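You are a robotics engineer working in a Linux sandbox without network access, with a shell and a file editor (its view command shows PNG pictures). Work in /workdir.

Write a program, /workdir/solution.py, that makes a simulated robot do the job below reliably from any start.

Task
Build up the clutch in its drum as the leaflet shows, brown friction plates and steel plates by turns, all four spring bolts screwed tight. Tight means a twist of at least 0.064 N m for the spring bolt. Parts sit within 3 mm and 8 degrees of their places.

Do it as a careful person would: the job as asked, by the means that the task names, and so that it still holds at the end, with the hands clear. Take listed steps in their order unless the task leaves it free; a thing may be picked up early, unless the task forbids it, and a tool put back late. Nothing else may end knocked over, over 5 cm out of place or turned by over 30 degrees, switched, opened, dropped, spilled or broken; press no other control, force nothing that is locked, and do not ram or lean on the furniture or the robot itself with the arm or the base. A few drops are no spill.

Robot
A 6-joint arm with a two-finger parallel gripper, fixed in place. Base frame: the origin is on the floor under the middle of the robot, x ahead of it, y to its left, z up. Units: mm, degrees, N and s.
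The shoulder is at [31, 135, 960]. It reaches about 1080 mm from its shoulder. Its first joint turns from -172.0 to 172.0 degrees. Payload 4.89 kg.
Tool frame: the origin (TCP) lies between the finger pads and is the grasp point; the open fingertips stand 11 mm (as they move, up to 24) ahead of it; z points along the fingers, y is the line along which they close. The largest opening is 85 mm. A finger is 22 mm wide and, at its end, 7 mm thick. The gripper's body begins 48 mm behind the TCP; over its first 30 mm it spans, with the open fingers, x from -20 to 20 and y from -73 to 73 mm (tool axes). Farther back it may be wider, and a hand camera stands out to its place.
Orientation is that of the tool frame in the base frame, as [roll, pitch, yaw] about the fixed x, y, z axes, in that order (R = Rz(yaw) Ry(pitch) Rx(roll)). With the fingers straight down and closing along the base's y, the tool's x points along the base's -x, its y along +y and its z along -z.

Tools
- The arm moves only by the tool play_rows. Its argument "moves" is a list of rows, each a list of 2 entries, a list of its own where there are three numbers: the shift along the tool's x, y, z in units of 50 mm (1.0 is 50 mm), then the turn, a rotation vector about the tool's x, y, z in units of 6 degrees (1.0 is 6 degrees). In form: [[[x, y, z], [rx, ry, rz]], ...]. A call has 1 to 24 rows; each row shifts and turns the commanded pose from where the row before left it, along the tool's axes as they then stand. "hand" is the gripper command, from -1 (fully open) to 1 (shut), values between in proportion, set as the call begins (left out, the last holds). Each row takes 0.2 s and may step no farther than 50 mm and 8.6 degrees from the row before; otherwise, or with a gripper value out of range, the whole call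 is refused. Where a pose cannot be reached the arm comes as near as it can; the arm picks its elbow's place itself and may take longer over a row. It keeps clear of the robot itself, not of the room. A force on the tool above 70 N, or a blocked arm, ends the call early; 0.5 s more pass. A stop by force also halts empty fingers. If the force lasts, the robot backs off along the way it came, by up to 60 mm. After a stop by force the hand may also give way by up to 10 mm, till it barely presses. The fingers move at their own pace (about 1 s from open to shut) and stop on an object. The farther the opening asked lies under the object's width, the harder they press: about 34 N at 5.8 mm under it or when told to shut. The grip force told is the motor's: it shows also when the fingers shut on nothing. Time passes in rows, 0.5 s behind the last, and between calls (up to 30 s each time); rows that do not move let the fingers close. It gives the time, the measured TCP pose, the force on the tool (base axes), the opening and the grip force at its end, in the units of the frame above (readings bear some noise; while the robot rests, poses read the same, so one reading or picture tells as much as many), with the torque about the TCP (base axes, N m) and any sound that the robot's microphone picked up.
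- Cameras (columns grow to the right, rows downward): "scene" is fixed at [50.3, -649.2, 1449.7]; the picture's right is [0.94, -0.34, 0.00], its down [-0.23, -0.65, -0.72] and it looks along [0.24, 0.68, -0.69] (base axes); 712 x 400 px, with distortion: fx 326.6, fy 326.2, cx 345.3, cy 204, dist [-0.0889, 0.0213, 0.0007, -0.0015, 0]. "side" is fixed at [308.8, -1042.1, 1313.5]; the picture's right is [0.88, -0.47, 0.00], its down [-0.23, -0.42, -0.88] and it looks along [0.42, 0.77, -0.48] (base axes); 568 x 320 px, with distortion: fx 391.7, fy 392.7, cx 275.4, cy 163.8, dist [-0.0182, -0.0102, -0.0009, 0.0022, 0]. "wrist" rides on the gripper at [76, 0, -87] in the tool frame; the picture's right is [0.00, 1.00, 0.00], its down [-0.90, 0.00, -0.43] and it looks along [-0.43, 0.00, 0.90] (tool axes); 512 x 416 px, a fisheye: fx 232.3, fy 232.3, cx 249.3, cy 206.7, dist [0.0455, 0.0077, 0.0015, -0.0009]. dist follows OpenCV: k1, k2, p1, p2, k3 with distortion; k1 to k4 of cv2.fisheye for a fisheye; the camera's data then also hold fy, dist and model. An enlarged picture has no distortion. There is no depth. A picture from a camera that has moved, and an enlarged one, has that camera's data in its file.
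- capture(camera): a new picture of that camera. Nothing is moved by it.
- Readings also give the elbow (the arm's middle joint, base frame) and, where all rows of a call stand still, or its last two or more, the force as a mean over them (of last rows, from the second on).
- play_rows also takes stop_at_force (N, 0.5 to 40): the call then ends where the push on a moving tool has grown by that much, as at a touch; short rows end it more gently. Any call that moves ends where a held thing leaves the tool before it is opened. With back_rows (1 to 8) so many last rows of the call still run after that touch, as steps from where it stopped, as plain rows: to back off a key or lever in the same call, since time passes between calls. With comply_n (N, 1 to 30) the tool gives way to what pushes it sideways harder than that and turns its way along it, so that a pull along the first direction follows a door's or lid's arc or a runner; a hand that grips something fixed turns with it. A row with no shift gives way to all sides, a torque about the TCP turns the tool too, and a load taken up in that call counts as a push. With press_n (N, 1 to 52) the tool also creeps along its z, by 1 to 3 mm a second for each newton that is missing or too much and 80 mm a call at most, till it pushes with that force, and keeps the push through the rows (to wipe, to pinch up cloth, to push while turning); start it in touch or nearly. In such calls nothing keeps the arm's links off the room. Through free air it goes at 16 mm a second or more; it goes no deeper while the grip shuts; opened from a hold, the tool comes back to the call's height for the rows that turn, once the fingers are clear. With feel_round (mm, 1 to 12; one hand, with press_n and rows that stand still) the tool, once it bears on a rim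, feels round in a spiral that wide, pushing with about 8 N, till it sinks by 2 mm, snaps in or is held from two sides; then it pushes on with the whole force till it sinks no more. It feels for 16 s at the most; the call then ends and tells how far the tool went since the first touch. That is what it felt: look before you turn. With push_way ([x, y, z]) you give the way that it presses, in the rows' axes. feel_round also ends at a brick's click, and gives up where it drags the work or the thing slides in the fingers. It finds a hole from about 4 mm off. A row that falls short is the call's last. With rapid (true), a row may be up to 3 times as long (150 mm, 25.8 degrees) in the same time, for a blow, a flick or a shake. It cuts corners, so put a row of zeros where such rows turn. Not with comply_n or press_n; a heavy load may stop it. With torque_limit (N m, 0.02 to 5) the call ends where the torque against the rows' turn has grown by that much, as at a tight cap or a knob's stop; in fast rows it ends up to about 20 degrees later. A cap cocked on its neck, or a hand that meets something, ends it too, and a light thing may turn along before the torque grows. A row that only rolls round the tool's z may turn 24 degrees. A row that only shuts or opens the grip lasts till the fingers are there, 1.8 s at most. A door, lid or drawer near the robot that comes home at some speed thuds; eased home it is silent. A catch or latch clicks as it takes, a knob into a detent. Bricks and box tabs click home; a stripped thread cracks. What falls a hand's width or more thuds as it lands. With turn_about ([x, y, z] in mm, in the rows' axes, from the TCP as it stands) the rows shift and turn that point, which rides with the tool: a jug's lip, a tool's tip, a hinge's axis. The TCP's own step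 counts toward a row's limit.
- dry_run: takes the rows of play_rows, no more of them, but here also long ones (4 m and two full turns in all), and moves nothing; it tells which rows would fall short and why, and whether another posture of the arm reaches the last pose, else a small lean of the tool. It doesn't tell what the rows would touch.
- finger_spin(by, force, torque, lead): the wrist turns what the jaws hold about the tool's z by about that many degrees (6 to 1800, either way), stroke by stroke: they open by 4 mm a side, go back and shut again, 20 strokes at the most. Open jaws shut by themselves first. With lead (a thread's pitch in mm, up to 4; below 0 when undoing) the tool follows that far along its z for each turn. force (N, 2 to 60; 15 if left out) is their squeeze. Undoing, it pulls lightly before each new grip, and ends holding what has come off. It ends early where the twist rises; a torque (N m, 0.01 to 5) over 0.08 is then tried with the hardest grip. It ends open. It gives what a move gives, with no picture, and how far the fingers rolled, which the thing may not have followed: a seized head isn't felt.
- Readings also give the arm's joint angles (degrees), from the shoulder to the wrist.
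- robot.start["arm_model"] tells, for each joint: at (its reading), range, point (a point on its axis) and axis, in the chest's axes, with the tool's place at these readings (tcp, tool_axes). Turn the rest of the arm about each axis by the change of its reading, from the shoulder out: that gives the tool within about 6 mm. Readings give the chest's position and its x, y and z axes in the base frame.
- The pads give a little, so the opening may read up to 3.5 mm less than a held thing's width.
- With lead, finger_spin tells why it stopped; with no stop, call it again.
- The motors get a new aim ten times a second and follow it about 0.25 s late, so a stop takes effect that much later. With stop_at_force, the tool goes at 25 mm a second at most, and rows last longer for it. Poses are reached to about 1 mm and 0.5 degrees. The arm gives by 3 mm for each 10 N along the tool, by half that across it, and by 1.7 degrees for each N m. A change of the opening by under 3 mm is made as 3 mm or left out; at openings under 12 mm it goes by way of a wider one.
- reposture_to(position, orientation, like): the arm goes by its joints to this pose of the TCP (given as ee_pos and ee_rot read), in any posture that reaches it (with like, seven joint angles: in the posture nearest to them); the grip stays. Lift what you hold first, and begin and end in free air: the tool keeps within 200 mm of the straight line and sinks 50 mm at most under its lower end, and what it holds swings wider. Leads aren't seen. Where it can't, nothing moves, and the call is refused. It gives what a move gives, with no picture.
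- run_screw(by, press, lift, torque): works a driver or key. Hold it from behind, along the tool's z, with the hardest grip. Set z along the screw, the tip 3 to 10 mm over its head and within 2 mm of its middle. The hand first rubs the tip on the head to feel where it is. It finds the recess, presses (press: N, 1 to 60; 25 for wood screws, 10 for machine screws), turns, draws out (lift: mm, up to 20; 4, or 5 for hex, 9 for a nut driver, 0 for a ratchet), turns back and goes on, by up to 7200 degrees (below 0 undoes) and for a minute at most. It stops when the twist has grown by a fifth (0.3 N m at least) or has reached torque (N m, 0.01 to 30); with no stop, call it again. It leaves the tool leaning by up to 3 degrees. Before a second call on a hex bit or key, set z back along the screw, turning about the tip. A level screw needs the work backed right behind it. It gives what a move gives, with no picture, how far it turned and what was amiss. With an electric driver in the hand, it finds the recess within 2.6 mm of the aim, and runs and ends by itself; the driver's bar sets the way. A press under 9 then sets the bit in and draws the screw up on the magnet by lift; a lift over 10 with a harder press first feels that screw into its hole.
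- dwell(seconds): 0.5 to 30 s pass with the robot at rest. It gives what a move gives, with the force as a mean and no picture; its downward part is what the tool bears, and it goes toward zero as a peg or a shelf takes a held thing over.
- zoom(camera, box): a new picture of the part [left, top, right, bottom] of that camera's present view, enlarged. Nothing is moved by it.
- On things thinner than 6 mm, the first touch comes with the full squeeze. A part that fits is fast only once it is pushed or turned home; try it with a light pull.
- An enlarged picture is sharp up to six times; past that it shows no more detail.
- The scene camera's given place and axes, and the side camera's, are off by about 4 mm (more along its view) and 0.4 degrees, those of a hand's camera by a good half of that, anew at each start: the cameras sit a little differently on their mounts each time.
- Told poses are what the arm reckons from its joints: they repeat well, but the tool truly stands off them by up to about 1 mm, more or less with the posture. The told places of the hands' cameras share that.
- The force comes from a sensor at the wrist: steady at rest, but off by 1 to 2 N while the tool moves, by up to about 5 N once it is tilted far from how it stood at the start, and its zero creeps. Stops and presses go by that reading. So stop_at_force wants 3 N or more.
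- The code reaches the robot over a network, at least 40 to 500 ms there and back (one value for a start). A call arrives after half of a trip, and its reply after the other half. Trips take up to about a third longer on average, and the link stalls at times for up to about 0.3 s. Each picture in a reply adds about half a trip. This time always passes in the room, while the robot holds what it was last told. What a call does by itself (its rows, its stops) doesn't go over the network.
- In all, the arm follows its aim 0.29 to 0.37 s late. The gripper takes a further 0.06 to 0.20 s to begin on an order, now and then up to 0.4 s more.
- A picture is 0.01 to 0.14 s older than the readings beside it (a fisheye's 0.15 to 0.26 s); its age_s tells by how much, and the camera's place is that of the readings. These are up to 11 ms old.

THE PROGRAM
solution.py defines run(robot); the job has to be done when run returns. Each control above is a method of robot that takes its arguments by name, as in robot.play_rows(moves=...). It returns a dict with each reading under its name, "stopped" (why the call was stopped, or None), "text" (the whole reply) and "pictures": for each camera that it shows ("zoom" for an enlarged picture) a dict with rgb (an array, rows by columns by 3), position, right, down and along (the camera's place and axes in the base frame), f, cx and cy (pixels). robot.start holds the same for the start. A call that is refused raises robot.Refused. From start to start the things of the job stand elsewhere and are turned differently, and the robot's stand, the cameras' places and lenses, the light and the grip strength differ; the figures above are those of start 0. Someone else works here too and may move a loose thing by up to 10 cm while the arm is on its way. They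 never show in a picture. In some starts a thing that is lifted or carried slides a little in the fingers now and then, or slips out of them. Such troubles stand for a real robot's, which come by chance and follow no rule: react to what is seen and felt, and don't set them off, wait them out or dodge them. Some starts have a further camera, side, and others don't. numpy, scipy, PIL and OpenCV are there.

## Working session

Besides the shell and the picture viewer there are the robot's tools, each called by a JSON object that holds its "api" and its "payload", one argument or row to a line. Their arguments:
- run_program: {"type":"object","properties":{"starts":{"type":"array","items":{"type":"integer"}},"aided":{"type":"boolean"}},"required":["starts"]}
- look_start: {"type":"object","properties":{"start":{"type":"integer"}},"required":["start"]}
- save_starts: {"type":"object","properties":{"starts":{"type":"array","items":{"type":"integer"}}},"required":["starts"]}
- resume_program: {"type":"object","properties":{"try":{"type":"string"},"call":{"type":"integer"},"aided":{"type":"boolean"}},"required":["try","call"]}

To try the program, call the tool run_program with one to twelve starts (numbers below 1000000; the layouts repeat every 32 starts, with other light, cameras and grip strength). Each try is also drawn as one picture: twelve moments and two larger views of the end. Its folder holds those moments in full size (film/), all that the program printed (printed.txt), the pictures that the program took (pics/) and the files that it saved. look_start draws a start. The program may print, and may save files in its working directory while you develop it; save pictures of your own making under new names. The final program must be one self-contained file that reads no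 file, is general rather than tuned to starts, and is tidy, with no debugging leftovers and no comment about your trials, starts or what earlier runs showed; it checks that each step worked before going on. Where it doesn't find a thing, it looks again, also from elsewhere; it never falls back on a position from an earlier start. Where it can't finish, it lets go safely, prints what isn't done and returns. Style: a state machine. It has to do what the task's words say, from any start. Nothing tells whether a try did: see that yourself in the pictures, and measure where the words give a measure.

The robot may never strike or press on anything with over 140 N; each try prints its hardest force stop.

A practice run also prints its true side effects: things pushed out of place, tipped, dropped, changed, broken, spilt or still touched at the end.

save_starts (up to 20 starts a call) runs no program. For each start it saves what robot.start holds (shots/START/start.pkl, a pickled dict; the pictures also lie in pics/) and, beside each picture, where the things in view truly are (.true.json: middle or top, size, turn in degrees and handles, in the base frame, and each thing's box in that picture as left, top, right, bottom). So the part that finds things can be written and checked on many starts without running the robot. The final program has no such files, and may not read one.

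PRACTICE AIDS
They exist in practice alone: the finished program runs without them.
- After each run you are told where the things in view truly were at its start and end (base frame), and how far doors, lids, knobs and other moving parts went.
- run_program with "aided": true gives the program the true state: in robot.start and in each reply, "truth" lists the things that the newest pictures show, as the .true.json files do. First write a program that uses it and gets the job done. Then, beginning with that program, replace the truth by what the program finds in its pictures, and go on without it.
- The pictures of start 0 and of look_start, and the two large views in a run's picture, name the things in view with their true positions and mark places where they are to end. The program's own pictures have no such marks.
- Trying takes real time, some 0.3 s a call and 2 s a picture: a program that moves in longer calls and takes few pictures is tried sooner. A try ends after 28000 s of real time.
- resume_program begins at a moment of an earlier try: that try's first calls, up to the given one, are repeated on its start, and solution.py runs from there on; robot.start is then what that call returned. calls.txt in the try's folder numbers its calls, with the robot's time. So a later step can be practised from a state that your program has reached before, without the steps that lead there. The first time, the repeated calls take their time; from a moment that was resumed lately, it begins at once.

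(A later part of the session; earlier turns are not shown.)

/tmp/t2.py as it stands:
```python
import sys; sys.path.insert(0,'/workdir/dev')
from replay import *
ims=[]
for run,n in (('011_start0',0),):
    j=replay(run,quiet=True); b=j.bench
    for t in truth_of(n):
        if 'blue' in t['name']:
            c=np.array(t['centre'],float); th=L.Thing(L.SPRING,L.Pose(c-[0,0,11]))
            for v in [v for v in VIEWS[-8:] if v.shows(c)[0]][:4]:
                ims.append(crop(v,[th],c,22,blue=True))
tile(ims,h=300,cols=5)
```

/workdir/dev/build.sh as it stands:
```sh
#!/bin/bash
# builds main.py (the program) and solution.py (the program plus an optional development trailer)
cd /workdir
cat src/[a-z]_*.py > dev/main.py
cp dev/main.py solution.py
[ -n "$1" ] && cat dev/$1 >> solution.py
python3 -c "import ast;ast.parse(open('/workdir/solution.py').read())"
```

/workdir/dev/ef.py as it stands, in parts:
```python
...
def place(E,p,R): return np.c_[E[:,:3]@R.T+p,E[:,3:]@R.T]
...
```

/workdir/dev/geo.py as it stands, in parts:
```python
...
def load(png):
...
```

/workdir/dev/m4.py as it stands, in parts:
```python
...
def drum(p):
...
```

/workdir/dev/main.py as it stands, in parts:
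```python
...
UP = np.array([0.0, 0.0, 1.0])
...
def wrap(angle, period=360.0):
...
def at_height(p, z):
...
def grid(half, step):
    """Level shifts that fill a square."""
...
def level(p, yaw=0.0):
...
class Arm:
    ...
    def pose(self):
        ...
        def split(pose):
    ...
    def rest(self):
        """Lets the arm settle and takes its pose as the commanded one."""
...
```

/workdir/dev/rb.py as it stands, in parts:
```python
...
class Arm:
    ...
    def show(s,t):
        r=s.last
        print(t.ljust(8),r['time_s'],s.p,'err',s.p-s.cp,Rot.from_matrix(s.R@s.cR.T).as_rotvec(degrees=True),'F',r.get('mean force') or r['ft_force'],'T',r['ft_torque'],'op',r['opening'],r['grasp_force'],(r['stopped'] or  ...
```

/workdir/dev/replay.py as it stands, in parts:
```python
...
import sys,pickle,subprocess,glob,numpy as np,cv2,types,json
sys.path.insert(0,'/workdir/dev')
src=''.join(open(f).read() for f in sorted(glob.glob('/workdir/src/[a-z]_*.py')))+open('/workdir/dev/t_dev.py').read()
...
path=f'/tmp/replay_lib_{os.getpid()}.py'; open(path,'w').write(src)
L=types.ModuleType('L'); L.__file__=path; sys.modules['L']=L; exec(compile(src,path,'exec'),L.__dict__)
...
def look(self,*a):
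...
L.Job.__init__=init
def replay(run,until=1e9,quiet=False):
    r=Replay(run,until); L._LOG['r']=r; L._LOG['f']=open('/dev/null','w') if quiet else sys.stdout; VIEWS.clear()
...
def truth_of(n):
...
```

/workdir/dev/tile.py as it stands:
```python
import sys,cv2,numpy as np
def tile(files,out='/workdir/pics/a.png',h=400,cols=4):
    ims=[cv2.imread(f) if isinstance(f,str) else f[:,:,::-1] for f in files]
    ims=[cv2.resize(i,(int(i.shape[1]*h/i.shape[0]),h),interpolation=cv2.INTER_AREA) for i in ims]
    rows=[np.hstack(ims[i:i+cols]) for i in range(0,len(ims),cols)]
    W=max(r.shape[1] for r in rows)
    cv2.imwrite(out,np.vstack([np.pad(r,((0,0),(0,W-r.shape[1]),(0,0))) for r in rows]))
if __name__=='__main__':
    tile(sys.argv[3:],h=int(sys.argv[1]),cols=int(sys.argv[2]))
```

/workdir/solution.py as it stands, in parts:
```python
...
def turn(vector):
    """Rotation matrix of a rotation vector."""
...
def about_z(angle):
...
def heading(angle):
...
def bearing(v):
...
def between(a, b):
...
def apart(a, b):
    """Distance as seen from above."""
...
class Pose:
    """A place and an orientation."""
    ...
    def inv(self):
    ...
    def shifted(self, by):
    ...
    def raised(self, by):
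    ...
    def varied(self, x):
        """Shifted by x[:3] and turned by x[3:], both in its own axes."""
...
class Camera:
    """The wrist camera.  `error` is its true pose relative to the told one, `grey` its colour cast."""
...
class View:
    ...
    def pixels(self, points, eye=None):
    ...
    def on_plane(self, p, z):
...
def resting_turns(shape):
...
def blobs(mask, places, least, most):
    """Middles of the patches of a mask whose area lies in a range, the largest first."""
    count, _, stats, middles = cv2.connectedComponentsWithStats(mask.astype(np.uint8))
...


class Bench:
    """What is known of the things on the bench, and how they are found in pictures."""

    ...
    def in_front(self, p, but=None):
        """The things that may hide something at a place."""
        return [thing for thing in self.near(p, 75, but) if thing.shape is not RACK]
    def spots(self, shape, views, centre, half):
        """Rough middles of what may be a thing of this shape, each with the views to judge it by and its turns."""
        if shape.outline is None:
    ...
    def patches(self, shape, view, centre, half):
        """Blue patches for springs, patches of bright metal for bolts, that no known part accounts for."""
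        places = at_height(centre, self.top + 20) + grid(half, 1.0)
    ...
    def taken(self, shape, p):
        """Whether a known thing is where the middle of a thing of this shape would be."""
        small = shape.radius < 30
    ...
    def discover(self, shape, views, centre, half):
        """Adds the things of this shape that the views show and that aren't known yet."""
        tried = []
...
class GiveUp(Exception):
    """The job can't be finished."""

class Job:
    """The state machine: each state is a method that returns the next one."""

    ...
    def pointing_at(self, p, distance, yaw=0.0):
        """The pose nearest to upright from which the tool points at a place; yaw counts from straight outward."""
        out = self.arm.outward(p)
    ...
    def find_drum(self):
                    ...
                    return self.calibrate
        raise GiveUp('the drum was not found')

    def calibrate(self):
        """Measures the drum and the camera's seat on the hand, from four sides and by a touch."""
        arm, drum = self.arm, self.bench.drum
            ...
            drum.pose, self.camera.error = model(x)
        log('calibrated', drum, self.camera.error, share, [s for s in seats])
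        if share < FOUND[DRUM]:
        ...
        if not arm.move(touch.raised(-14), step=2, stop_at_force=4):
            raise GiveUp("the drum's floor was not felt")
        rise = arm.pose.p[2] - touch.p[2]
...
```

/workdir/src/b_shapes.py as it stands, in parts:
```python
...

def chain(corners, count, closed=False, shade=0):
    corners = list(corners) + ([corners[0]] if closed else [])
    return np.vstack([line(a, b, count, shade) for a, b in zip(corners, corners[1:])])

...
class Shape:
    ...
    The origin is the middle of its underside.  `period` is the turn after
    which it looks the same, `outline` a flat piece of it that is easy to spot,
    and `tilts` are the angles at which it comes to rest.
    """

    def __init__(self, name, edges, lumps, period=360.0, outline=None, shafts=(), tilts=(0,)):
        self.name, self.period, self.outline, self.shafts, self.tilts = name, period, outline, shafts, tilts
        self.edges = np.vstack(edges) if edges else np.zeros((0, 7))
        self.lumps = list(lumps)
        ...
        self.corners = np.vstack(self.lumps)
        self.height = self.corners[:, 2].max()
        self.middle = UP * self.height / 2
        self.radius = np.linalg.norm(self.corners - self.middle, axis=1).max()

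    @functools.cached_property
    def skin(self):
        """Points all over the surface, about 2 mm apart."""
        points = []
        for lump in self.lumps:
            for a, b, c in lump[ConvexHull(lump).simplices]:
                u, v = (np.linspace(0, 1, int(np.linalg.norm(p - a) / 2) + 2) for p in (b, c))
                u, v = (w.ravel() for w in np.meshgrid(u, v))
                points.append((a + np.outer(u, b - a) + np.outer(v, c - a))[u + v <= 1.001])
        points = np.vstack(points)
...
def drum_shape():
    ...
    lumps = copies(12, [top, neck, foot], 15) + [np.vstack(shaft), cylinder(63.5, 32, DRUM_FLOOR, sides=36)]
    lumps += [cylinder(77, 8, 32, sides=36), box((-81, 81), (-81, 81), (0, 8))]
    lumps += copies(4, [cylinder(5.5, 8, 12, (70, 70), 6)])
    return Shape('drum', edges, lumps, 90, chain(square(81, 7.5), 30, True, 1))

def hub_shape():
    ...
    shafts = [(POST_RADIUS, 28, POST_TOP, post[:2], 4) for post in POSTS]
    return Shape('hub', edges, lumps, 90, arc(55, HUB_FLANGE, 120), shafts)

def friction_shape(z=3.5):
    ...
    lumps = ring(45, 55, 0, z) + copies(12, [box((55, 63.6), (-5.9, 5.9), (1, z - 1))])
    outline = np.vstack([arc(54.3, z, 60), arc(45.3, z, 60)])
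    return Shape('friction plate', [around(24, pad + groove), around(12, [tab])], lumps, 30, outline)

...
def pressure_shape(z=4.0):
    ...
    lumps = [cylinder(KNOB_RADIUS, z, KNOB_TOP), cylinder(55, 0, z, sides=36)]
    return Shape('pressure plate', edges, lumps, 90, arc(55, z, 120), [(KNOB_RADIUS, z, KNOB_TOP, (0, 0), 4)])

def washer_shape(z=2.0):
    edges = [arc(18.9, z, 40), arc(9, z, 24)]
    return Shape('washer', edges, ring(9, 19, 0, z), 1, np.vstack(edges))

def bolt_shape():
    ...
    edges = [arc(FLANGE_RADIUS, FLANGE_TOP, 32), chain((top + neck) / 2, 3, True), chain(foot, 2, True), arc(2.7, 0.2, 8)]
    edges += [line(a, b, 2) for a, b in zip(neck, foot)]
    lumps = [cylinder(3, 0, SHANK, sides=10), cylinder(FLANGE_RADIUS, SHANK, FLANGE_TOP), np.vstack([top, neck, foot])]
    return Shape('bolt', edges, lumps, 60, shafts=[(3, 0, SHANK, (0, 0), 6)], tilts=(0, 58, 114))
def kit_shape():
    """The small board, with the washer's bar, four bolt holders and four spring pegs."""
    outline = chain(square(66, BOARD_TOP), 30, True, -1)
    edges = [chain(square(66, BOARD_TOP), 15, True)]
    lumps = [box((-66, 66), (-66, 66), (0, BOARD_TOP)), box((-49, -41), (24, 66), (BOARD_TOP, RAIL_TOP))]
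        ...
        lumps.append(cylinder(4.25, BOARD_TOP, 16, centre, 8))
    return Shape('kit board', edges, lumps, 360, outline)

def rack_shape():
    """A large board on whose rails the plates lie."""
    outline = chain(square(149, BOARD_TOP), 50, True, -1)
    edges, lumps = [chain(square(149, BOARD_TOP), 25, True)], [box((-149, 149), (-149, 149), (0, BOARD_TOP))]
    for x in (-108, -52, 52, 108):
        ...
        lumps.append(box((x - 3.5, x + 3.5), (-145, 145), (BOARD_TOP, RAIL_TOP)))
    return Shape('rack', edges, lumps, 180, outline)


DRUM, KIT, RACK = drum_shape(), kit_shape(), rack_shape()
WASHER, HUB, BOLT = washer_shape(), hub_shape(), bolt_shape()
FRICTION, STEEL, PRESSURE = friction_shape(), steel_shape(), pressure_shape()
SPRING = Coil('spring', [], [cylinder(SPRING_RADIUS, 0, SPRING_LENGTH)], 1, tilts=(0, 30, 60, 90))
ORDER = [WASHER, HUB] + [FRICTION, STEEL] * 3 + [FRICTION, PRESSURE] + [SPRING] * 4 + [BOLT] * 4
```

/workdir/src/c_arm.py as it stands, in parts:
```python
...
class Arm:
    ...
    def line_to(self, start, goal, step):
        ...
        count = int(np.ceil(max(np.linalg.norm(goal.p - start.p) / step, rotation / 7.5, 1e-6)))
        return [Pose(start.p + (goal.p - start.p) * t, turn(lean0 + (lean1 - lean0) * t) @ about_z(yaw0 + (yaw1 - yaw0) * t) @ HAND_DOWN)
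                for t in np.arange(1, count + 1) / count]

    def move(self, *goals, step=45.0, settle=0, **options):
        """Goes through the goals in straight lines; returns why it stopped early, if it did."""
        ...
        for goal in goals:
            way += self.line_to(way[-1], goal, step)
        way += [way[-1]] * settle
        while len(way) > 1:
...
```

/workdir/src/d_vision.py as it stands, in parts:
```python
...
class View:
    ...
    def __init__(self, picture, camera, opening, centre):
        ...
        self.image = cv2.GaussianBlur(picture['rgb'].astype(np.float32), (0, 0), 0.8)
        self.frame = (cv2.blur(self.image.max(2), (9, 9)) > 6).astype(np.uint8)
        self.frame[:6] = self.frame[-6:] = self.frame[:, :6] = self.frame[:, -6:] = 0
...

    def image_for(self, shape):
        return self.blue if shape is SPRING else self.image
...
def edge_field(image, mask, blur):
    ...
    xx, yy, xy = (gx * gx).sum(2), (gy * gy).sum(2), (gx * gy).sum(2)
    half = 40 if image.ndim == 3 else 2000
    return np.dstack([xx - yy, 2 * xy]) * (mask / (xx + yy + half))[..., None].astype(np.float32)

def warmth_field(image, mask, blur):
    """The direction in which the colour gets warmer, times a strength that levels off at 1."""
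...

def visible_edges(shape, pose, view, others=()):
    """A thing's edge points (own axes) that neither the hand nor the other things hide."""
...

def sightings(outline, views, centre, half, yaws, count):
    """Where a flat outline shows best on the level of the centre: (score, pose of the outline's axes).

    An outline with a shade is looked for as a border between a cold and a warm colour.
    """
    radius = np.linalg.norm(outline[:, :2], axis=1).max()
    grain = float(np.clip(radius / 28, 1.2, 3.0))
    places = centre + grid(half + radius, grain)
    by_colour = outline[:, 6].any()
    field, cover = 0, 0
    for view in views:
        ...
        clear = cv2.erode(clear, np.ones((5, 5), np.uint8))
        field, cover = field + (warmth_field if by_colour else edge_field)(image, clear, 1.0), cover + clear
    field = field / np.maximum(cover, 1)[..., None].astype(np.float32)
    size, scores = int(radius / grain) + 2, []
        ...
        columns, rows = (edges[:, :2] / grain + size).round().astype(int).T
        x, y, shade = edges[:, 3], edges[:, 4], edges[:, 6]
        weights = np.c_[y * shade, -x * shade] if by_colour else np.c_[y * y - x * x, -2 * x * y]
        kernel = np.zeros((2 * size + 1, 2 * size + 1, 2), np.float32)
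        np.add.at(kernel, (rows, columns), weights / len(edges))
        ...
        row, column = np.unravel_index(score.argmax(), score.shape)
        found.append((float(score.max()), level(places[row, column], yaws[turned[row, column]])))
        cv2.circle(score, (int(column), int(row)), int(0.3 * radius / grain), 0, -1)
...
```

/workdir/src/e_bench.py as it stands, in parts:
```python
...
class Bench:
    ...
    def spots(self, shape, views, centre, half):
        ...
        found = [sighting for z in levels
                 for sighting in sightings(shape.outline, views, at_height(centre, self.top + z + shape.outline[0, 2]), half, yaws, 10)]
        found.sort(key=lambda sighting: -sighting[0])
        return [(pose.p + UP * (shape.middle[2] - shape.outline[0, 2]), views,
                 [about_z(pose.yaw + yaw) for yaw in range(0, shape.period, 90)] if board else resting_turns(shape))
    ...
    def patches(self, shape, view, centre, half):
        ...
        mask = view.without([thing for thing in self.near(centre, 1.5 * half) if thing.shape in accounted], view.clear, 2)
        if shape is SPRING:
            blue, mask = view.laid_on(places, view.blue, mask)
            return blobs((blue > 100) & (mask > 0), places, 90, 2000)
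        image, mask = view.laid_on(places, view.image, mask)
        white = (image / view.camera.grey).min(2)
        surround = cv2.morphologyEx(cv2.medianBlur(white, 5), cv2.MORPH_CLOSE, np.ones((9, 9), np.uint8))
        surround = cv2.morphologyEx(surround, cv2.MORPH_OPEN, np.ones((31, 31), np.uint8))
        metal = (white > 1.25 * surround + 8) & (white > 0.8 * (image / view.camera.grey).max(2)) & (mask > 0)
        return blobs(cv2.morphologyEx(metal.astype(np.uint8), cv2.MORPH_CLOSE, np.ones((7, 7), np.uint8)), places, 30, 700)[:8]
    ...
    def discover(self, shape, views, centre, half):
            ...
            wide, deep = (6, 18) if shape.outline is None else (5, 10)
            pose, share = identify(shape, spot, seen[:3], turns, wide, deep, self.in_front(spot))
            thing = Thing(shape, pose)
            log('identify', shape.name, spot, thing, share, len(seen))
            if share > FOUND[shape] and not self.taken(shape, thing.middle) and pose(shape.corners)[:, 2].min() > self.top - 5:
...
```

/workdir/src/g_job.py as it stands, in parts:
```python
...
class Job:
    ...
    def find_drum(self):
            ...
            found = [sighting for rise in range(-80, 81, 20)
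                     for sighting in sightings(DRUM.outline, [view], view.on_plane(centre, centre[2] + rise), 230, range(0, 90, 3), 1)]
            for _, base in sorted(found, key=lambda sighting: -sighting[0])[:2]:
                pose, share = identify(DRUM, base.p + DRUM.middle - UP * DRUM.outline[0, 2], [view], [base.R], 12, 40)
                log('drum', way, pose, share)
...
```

View /workdir/pics/a.png

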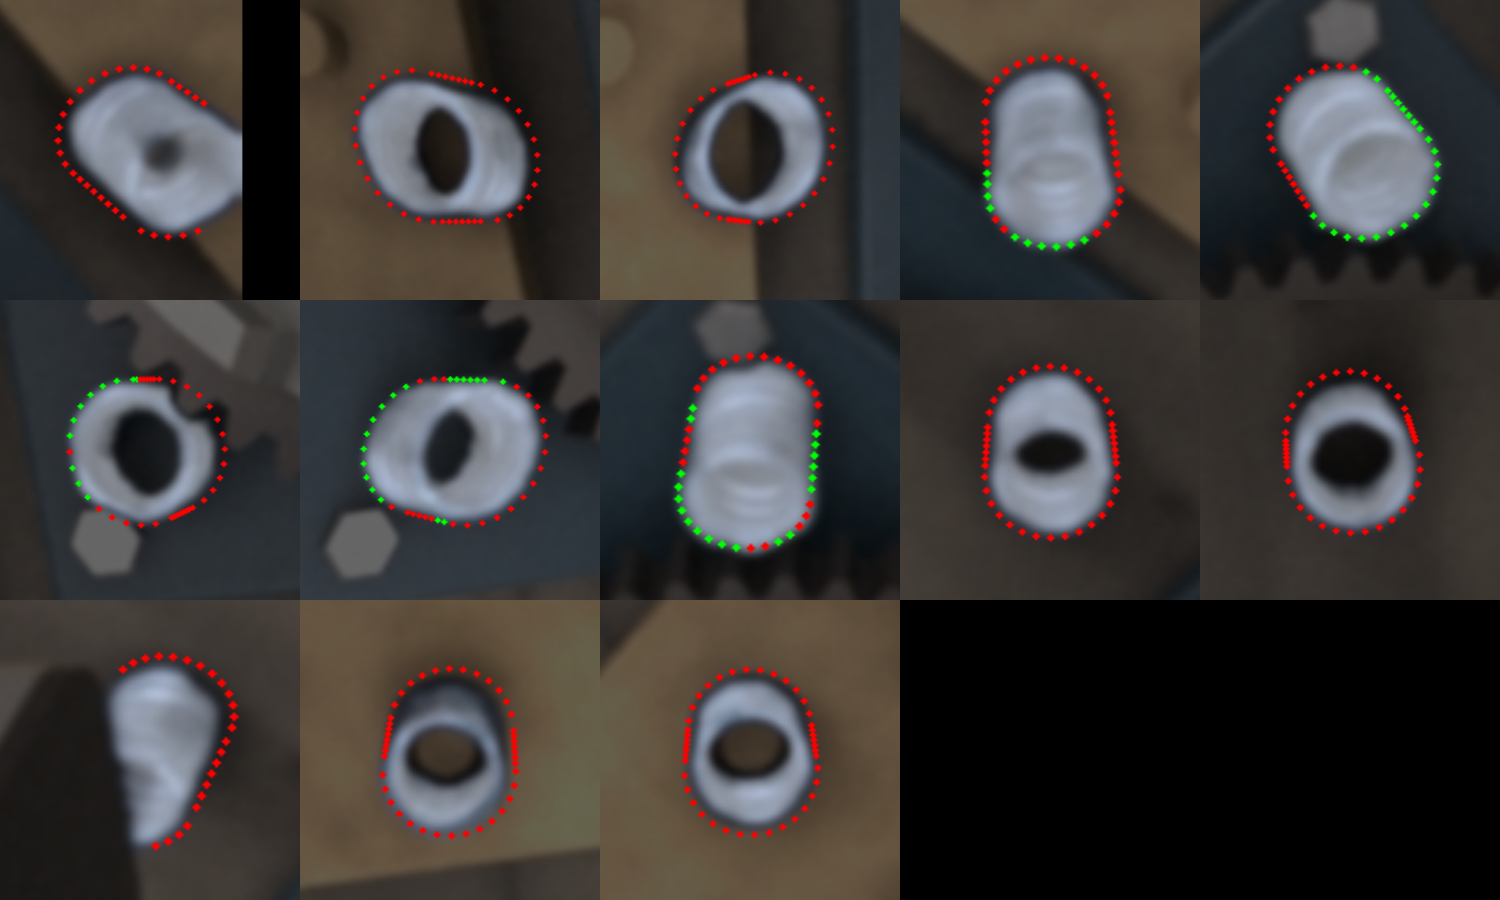

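```bash
cd /workdir; python3 - <<'E'
p='/workdir/src/d_vision.py'; s=open(p).read()
a=s.index("    @functools.cached_property\n    def blue"); b=s.index("    def image_for")
s=s[:a]+'''    @functools.cached_property
    def blue(self):
        """Bright where the springs' colour is, with the gaps between their coils filled."""
        image = self.image / self.camera.grey
        blue = 2.5 * np.minimum(cv2.GaussianBlur(image[..., 2] - image[..., 1], (0, 0), 0.7), 42)
        size = 2 * int(1.4 / self.grain(self.centre)) + 3
        return cv2.morphologyEx(blue, cv2.MORPH_CLOSE, cv2.getStructuringElement(cv2.MORPH_ELLIPSE, (size, size)))

'''+s[b:]
s=s.replace("half = 40 if image.ndim == 3 else 2000","half = 40 if image.ndim == 3 else 100")
a=s.index("def warmth_field"); b=s.index("def visible_edges")
s=s[:a]+'''def tint_field(image, mask, tint):
    """The direction in which a tint grows, times a strength that levels off at 1."""
    amount = cv2.GaussianBlur(np.log(image + 10) @ np.float32(tint), (0, 0), 1.0)
    slope = np.dstack([cv2.Sobel(amount, -1, *order, scale=1 / 8) for order in ((1, 0), (0, 1))])
    return slope * (mask / np.sqrt((slope ** 2).sum(2) + 0.04 ** 2))[..., None].astype(np.float32)


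'''+s[b:]
s=s.replace('''def sightings(outline, views, centre, half, yaws, count):
    """Where a flat outline shows best on the level of the centre: (score, pose of the outline's axes).

    An outline with a shade is looked for as a border between a cold and a warm colour.
    """
''','''def sightings(shape, views, centre, half, yaws, count):
    """Where a thing's outline shows best, with its underside on the level of the centre: (score, pose)."""
    outline, lift = shape.outline, UP * shape.outline[0, 2]
''')
s=s.replace('''    places = centre + grid(half + radius, grain)
    by_colour = outline[:, 6].any()
''','''    places = centre + lift + grid(half + radius, grain)
''')
s=s.replace('''        field, cover = field + (warmth_field if by_colour else edge_field)(image, clear, 1.0), cover + clear
''','''        field = field + (tint_field(image, clear, shape.tint) if shape.tint else edge_field(image, clear, 1.0))
        cover = cover + clear
''')
s=s.replace('''        x, y, shade = edges[:, 3], edges[:, 4], edges[:, 6]
        weights = np.c_[y * shade, -x * shade] if by_colour else np.c_[y * y - x * x, -2 * x * y]
''','''        x, y = edges[:, 3], edges[:, 4]
        weights = np.c_[-y, x] if shape.tint else np.c_[y * y - x * x, -2 * x * y]
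''')
s=s.replace("level(places[row, column], yaws[turned[row, column]])","level(places[row, column] - lift, yaws[turned[row, column]])")
open(p,'w').write(s)

p='/workdir/src/b_shapes.py'; s=open(p).read()
s=s.replace('''def chain(corners, count, closed=False, shade=0):
    corners = list(corners) + ([corners[0]] if closed else [])
    return np.vstack([line(a, b, count, shade) for a, b in zip(corners, corners[1:])])''','''def chain(corners, count, closed=False):
    corners = list(corners) + ([corners[0]] if closed else [])
    return np.vstack([line(a, b, count) for a, b in zip(corners, corners[1:])])


def band(inner, outer, z):
    """The outline of a ring, which has the ring on its left."""
    return np.vstack([arc(outer, z, 60), arc(inner, z, 50) * [1, 1, 1, -1, -1, -1, 1]])''')
s=s.replace('''which it looks the same, `outline` a flat piece of it that is easy to spot,
    and `tilts` are the angles at which it comes to rest.''','''which it looks the same, and `tilts` are the angles at which it comes to
    rest.  `outline` bounds a flat face that is easy to spot, by its edges or,
    if there is one, by its `tint` (weights of red, green and blue).''')
s=s.replace('''outline=None, shafts=(), tilts=(0,)):
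        self.name, self.period, self.outline, self.shafts, self.tilts = name, period, outline, shafts, tilts
''','''outline=None, tint=None, shafts=(), tilts=(0,)):
        self.name, self.period, self.shafts, self.tilts = name, period, shafts, tilts
        self.outline, self.tint = outline, tint
''')
s=s.replace("chain(square(81, 7.5), 30, True, 1))","chain(square(81, 7.5), 30, True), (-1, 0, 1))")
s=s.replace("arc(55, HUB_FLANGE, 120), shafts)","arc(55, HUB_FLANGE, 120), shafts=shafts)")
s=s.replace('''    outline = np.vstack([arc(54.3, z, 60), arc(45.3, z, 60)])
''','').replace("lumps, 30, outline)","lumps, 30, band(45.3, 54.3, z), (1.5, -1.5, 0))")
s=s.replace("arc(55, z, 120), [(KNOB_RADIUS","arc(55, z, 120), shafts=[(KNOB_RADIUS")
s=s.replace("ring(9, 19, 0, z), 1, np.vstack(edges))","ring(9, 19, 0, z), 1, band(9, 19, z), (0.5, 0.5, -1))")
s=s.replace("    outline = chain(square(66, BOARD_TOP), 30, True, -1)\n","").replace("lumps, 360, outline)","lumps, 360, chain(square(66, BOARD_TOP), 30, True), (1, 0, -1))")
s=s.replace("    outline = chain(square(149, BOARD_TOP), 50, True, -1)\n","").replace("lumps, 180, outline)","lumps, 180, chain(square(149, BOARD_TOP), 50, True), (1, 0, -1))")
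open(p,'w').write(s)

p='/workdir/src/e_bench.py'; s=open(p).read()
s=s.replace("sightings(shape.outline, views, at_height(centre, self.top + z + shape.outline[0, 2]), half, yaws, 10)]","sightings(shape, views, at_height(centre, self.top + z), half, yaws, 10)]")
s=s.replace("(pose.p + UP * (shape.middle[2] - shape.outline[0, 2]), views,","(pose(shape.middle), views,")
s=s.replace('''        if shape is SPRING:
            blue, mask = view.laid_on(places, view.blue, mask)
            return blobs((blue > 100) & (mask > 0), places, 90, 2000)
        image, mask = view.laid_on(places, view.image, mask)
        white = (image / view.camera.grey).min(2)
''','''        image, mask = view.laid_on(places, view.image / view.camera.grey, mask)
        if shape is SPRING:
            blue = (image[..., 2] - image[..., 1] > 0.22 * (image[..., 2] + 12)) & (mask > 0)
            return blobs(cv2.morphologyEx(blue.astype(np.uint8), cv2.MORPH_CLOSE, np.ones((5, 5), np.uint8)), places, 60, 2000)
        white = image.min(2)
''')
s=s.replace("(image / view.camera.grey).max(2)","image.max(2)")
s=s.replace("log('identify', shape.name, spot, thing, share, len(seen))","log('identify', spot, thing, share, len(seen))")
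open(p,'w').write(s)
p='/workdir/src/g_job.py'; s=open(p).read()
s=s.replace("sightings(DRUM.outline, ","sightings(DRUM, ").replace("base.p + DRUM.middle - UP * DRUM.outline[0, 2]","base(DRUM.middle)")
open(p,'w').write(s)
E
cat > dev/chk.py <<'E'
"""survey check against the truth"""
import sys; sys.path.insert(0,'/workdir/dev')
from replay import *
import time
for run in sys.argv[1:]:
    n=int(run.split('start')[1]); t0=time.time(); calls=[]
    _log=L.log
    L.log=lambda *a: calls.append(a) if a[0]=='identify' else None
    j=replay(run,quiet=True); b=j.bench; L.log=_log
    T=truth_of(n); out=[]
    for th in b.loose:
        key=th.shape.name.split()[0]
        c=[t for t in T if key in t['name'] and not(key=='spring' and 'bolt' in t['name'])]
        t=min(c,key=lambda t:np.linalg.norm(th.middle-t['centre'])); d=th.middle-t['centre']
        sh=[a[3] for a in calls if a[2] is th]; sh=sh[0] if sh else 0
        tl=th.pose.tilt if key!='spring' else min(th.pose.tilt,180-th.pose.tilt)
        if np.linalg.norm(d)>12: out.append(f'{key}?{th.middle.round().astype(int).tolist()}t{tl:.0f}s{sh:.2f}'.replace(' ',''))
        elif np.linalg.norm(d)>2.2 or abs(tl-t['tilt'])>6 or sh<L.FOUND[th.shape]+0.12: out.append(f"{key}{d.round(1).tolist()}t{tl:.0f}/{t['tilt']}s{sh:.2f}".replace(' ',''))
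    rej={}
    for a in calls:
        if a[2] not in b.loose+b.fixed: rej[a[2].shape.name[:4]]=round(max(rej.get(a[2].shape.name[:4],0),a[3]),2)
    miss={s.name:b.missing(s) for s in set(L.ORDER)|{L.KIT,L.RACK} if b.missing(s)}
    kit=[(round(L.wrap(k.pose.yaw-b.drum.pose.yaw)),round([a[3] for a in calls if a[2] is k][0],2)) for k in b.known(L.KIT)+b.known(L.RACK)]
    print(run,f'{time.time()-t0:.0f}s n{len(calls)} miss',miss,'boards',kit,'rej',rej,'\n    ',' '.join(out))
E
python3 dev/chk.py 011_start0 011_start4; python3 /tmp/t2.py
```

```text
011_start0 9s n33 miss {} boards [(0, 0.51), (172, 0.77), (178, 0.87)] rej {'pres': 0.48, 'wash': 0.41, 'bolt': 0.4} 
     pressure[-1.5,-0.1,2.2]t1/0s0.80 steel[-1.2,0.5,0.6]t1/0s0.65 steel[-2.2,0.0,2.1]t0/0s0.83 spring[-1.3,-0.3,0.1]t7/0s0.67 bolt?[555,-389,767]t116s0.68 bolt?[609,-281,765]t3s0.82
011_start4 9s n24 miss {} boards [(90, 0.55), (175, 0.89), (177, 0.9)] rej {'wash': 0.16, 'spri': 0.52, 'bolt': 0.42} 
     spring[-0.5,-0.4,-2.4]t3/0s1.00 bolt?[483,-308,764]t3s0.95 bolt?[514,-276,764]t3s0.87
```

```bash
cd /workdir; cat > /tmp/t3.py <<'E'
import sys; sys.path.insert(0,'/workdir/dev')
from replay import *
ims=[]
_b=L.blobs
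def blobs(mask,places,a,b):
    r=_b(mask,places,a,b)
    if a==30:
        fr=sys._getframe(1).f_locals
        im=fr['image'].clip(0,255).astype(np.uint8).copy(); im[fr['mask']==0]//=3
        cs,_=cv2.findContours(mask.astype(np.uint8),cv2.RETR_LIST,cv2.CHAIN_APPROX_NONE); cv2.drawContours(im,cs,-1,(255,0,255),1)
        ims.append(im)
    return r
L.blobs=blobs
for run in sys.argv[1:]:
    j=replay(run,quiet=True); b=j.bench
tile(ims,h=400,cols=4)
E
python3 /tmp/t3.py 011_start0 011_start4
```

```text
(no output)
```

View /workdir/pics/a.png

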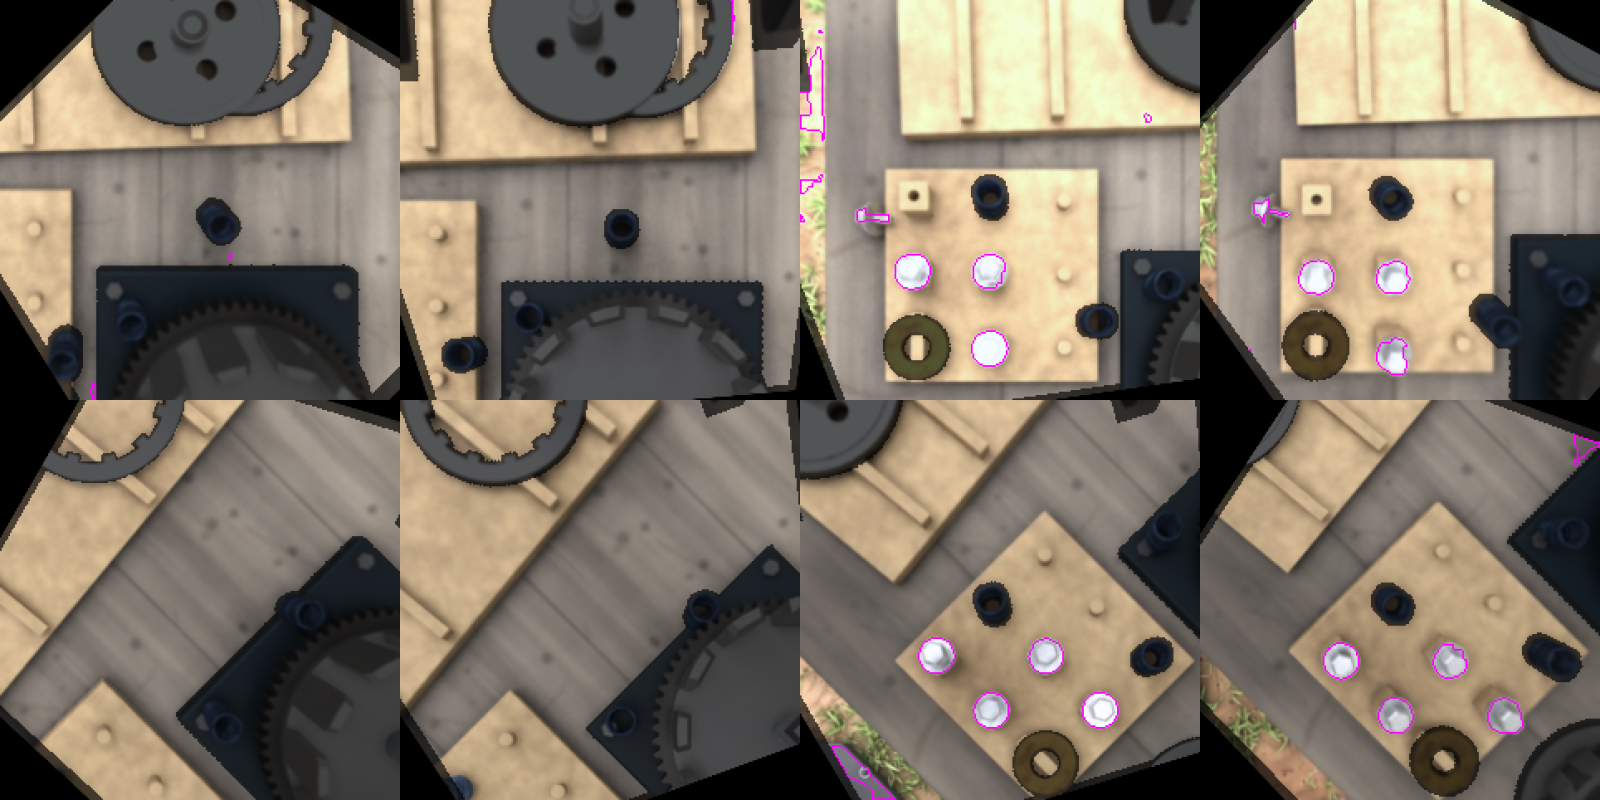

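```bash
cd /workdir; python3 - <<'E'
p='/workdir/src/b_shapes.py'; s=open(p).read()
s=s.replace('''    lumps += [cylinder(77, 8, 32, sides=36), box((-81, 81), (-81, 81), (0, 8))]
    lumps += copies(4, [cylinder(5.5, 8, 12, (70, 70), 6)])
''','''    lumps += [cylinder(77, 8, 32, sides=36)] + copies(4, [cylinder(5.5, 8, 12, (70, 70), 6)])
''')
s=s.replace('''    edges += [line(a, b, 2) for a, b in zip(neck, foot)]
    lumps = [cylinder(3, 0''','''    edges += [line(a, b, 2) for a, b in zip(neck, foot)] + [arc(FLANGE_RADIUS, SHANK, 24)]
    lumps = [cylinder(3, 0''')
s=s.replace("cylinder(FLANGE_RADIUS, SHANK, FLANGE_TOP), np","cylinder(FLANGE_RADIUS + 0.15, SHANK, FLANGE_TOP), np")
s=s.replace('''DRUM, KIT, RACK = drum_shape(), kit_shape(), rack_shape()
''','''DRUM, KIT, RACK = drum_shape(), kit_shape(), rack_shape()
BASE = Shape('base plate', [], [box((-81, 81), (-81, 81), (0, 8))])
KEEP_OUT = Shape('room for the leaflet', [], [box((0, 4), (-190, 190), (0, 270))])
POST = Shape('post', [arc(3.1, -1.1, 20, shade=1), arc(POST_RADIUS - 0.1, -0.9, 24)], [cylinder(POST_RADIUS - 0.2, -20, -1.3)])
''')
s=s.replace('''        self.height = self.corners[:, 2].max()
        self.middle = UP * self.height / 2
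''','''        self.height = self.corners[:, 2].max()
        self.middle = UP * (self.height + self.corners[:, 2].min()) / 2
''')
open(p,'w').write(s)

p='/workdir/src/c_arm.py'; s=open(p).read()
s=s.replace('''        return [Pose(start.p + (goal.p - start.p) * t, turn(lean0 + (lean1 - lean0) * t) @ about_z(yaw0 + (yaw1 - yaw0) * t) @ HAND_DOWN)
                for t in np.arange(1, count + 1) / count]

    def move(self, *goals, step=45.0, settle=0, **options):''','''        return [Pose(start.p + (goal.p - start.p) * t, turn(lean0 + (lean1 - lean0) * t) @ about_z(yaw0 + (yaw1 - yaw0) * t) @ HAND_DOWN)
                for t in np.arange(1, count + 1) / count]

    def move(self, *goals, step=40.0, settle=0, **options):''')
s=s.replace("            way += self.line_to(way[-1], goal, step)\n","            way += [self.drawn_in(pose, 1.0) for pose in self.line_to(way[-1], goal, step)]\n")
open(p,'w').write(s)
E
cat > src/e_bench.py <<'E'

# ---------------------------------------------------------------- the bench

FOUND = {DRUM: 0.55, KIT: 0.45, RACK: 0.45, HUB: 0.5, PRESSURE: 0.58, FRICTION: 0.45, STEEL: 0.55,
         WASHER: 0.6, SPRING: 0.55, BOLT: 0.5}
SMALL = (WASHER, SPRING, BOLT)


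class Thing:
    def __init__(self, shape, pose):
        self.shape, self.pose = shape, pose

    def __iter__(self):
        return iter((self.shape, self.pose))

    @property
    def middle(self):
        return self.pose(self.shape.middle)

    @property
    def heights(self):
        return self.pose(self.shape.corners)[:, 2]


def blobs(mask, places, least, most):
    """Middles of the patches of a mask whose area lies in a range, the largest first."""
    count, _, stats, middles = cv2.connectedComponentsWithStats(mask)
    areas = stats[:, cv2.CC_STAT_AREA] * apart(places[0, 0], places[0, 1]) ** 2
    return [places[int(middles[i, 1]), int(middles[i, 0])] for i in np.argsort(-areas) if i and least < areas[i] < most]


def morphed(image, kind, size):
    return cv2.morphologyEx(image, kind, np.ones((size, size), np.uint8))


class Bench:
    """What is known of the things on the bench, and how they are found in pictures."""

    def __init__(self, drum):
        self.drum = drum
        self.fixed = [drum, Thing(BASE, drum.pose)]
        self.loose, self.fitted = [], []
        self.keep_out = Thing(KEEP_OUT, drum.pose @ Pose((150, 0, 0)))

    @property
    def top(self):
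        return self.drum.pose.p[2]

    @property
    def things(self):
        return self.fixed + self.loose + self.fitted

    def near(self, p, distance, but=None):
        return [thing for thing in self.things if thing is not but and apart(thing.middle, p) < distance + thing.shape.radius]

    def known(self, shape):
        return [thing for thing in self.things if thing.shape is shape]

    def missing(self, shape):
        return {KIT: 1, RACK: 2}.get(shape, ORDER.count(shape)) - len(self.known(shape))

    def in_front(self, p, but=None):
        """The things that may hide something at a place."""
        return [thing for thing in self.near(p, 75, but) if thing.shape not in (RACK, BASE)]

    def lying_on(self, part):
        """The loose things that would be lifted along with a flat part."""
        if part.shape in (SPRING, BOLT):
            return []
        radii = np.hypot(*part.shape.corners[:, :2].T)
        inner = radii.min() if part.shape in (WASHER, FRICTION, STEEL) else 0
        found = []
        for thing in self.loose:
            points = (part.pose.inv @ thing.pose)(thing.shape.skin)
            radius = np.hypot(*points[:, :2].T)
            over = points[(radius > inner + 1) & (radius < radii.max() - 2.5), 2]
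            if thing is not part and len(over) > 5 and over.mean() > part.shape.outline[0, 2]:
                found.append(thing)
        return found

    def spots(self, shape, views, centre, half):
        """Rough middles of what may be a thing of this shape, each with the views to judge it by and its turns."""
        if shape.outline is None:
            return [(spot, [view] + [v for v in views if v is not view], resting_turns(shape))
                    for view in views for spot in self.patches(shape, view, centre, half)]
        board = shape in (KIT, RACK)
        yaws = np.arange(0, 90, 200 / shape.radius) if board else [0]
        levels = [0] if board else [RAIL_TOP, 3] + [DRUM_TOP] * (apart(centre, self.drum.middle) < half + 60)
        found = [sighting for z in levels for sighting in sightings(shape, views, at_height(centre, self.top + z), half, yaws, 10)]
        found.sort(key=lambda sighting: -sighting[0])
        return [(pose(shape.middle), views,
                 [about_z(pose.yaw + yaw) for yaw in range(0, shape.period, 90)] if board else resting_turns(shape))
                for score, pose in found if score > 0.25]

    def patches(self, shape, view, centre, half):
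        """Blue patches for springs, patches of bright metal for bolts, that no known part accounts for."""
        places = at_height(centre, self.top + 20) + grid(half, 1.0)
        accounted = [SPRING] if shape is SPRING else [DRUM] + ORDER
        mask = view.without([thing for thing in self.near(centre, 1.5 * half) if thing.shape in accounted], view.clear, 2)
        image, mask = view.laid_on(places, view.image / view.camera.grey, mask)
        if shape is SPRING:
            blue = image[..., 2] - image[..., 1] > 0.22 * (image[..., 2] + 12)
            return blobs(morphed(blue * mask, cv2.MORPH_CLOSE, 5), places, 60, 2000)
        white = image.min(2)
        surround = morphed(morphed(cv2.medianBlur(white, 5), cv2.MORPH_CLOSE, 9), cv2.MORPH_OPEN, 31)
        metal = (white > 1.2 * surround + 8) & (white > 0.8 * image.max(2))
        return blobs(morphed(metal * mask, cv2.MORPH_CLOSE, 7), places, 20, 700)[:8]

    def taken(self, shape, p):
        """Whether a known thing is where the middle of a thing of this shape would be."""
        if shape in SMALL:
            return any(np.linalg.norm(thing.middle - p) < 13 for thing in self.things if thing.shape in SMALL)
        return any(np.linalg.norm((thing.middle - p) * [1, 1, 0.3]) < 10 for thing in self.things if thing.shape not in SMALL)

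    def discover(self, shape, views, centre, half):
        """Adds the things of this shape that the views show and that aren't known yet."""
        found, tried = [], []
        for spot, seen, turns in self.spots(shape, views, centre, half):
            if len(tried) >= 12 or sum(share > FOUND[shape] + 0.2 for share, _ in found) >= self.missing(shape):
                break
            if self.taken(shape, spot) or any(apart(spot, p) < 8 for p in tried + [thing.middle for _, thing in found]):
                continue
            rim = spot + arc(0.7 * shape.radius, 0, 12)[:, :3]
            seen = [view for view in seen if view.shows(rim).mean() > (0.8 if shape in SMALL + (KIT,) else 0.4)]
            if len(seen) < (2 if shape.outline is None else 1):
                continue
            if shape.outline is not None:
                seen.sort(key=lambda view: view.grain(spot) / view.shows(rim).mean() ** 2)
            tried.append(spot)
            wide, deep = (7, 18) if shape.outline is None else (5, 10)
            pose, share = identify(shape, spot, seen[:3], turns, wide, deep, self.in_front(spot))
            thing = Thing(shape, pose)
            log('identify', spot, thing, share, len(seen))
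            if share > FOUND[shape] and thing.heights.min() > self.top - 5:
                found.append((share, thing))
        for _, thing in sorted(found, key=lambda item: -item[0]):
            if self.missing(shape) > 0 and not self.taken(shape, thing.middle):
                (self.fixed if shape in (KIT, RACK) else self.loose).append(thing)
E
cat > src/f_grips.py <<'E'

# -------------------------------------------------------------------- grips

class Grip:
    """The tool's pose in a part's axes and the openings that go with it.

    `closing` turns the closing line about the part's axis and `lean` tips the
    tool about that line.  The point `height` up the part's axis comes to lie
    `across` from the middle of the pads and `overlap` behind the fingertips.
    A grip that is `flush` takes a flat part off a bare top, which it touches.
    """

    def __init__(self, cost, closing, lean, height, across, overlap, width, room, hold, flush=False):
        self.cost, self.closing, self.width, self.hold, self.flush = cost, closing, width, hold, flush
        self.inside = hold > width
        self.entry = width - room if self.inside else width + room
        self.release = width - 3.5 if self.inside else width + 6
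        R = about_z(closing) @ turn([0, lean, 0]) @ HAND_DOWN
        self.tool = Pose(UP * height - R @ [across, 0, tip_lead(width) - overlap], R)


def rim_grips(shape, closings, leans, width, hold):
    """Grips on the inner or outer rim of a flat ring, with the lowest corner of the fingers below its underside."""
    middle = shape.height / 2
    for closing, lean in itertools.product(closings, leans):
        sine, cosine = abs(np.sin(np.radians(lean))), np.cos(np.radians(lean))
        for cost, below, room in ((0, 2.5 + 2 * sine, 9), (2, 2.0, 5)):
            corner = min(11.0, (middle + below) / max(2 * sine, 1e-6))
            yield Grip(cost + abs(lean) / 5, closing, lean, middle, np.sign(lean) * (corner - 11),
                       (middle + below - corner * sine) / cosine, width, room, hold)
        if lean == 0:
            yield Grip(25, closing, 0, middle, 0, middle, width, 4, hold, flush=True)


def shaft_grips(closings, leans, height, width, hold, overlaps, cost=0.0):
    """Grips on something upright or round, from any of the given sides."""
    for closing, lean, (extra, overlap) in itertools.product(closings, leans, overlaps):
        for across, room in itertools.product((0, -5, 5), (9, 5)):
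            yield Grip(cost + extra + min(abs(lean), 60) / 5 + abs(across) / 3 + (9 - room) / 2, closing, lean, height, across, overlap, width, room, hold)


@functools.lru_cache(None)
def grips_for(shape, direct):
    """The grips on a part; with a direct one it can be put straight into the clutch."""
    def within(limit, step):
        return [lean * step for lean in range(-(limit // step), limit // step + 1)]
    every = range(0, 360, 10)
    if shape is WASHER:
        return list(rim_grips(shape, every, [0] if direct else within(24, 12), 38, 30))
    if shape is FRICTION:
        return list(rim_grips(shape, every, within(36 if direct else 44, 4), 73.3, 78))
    if shape is STEEL:
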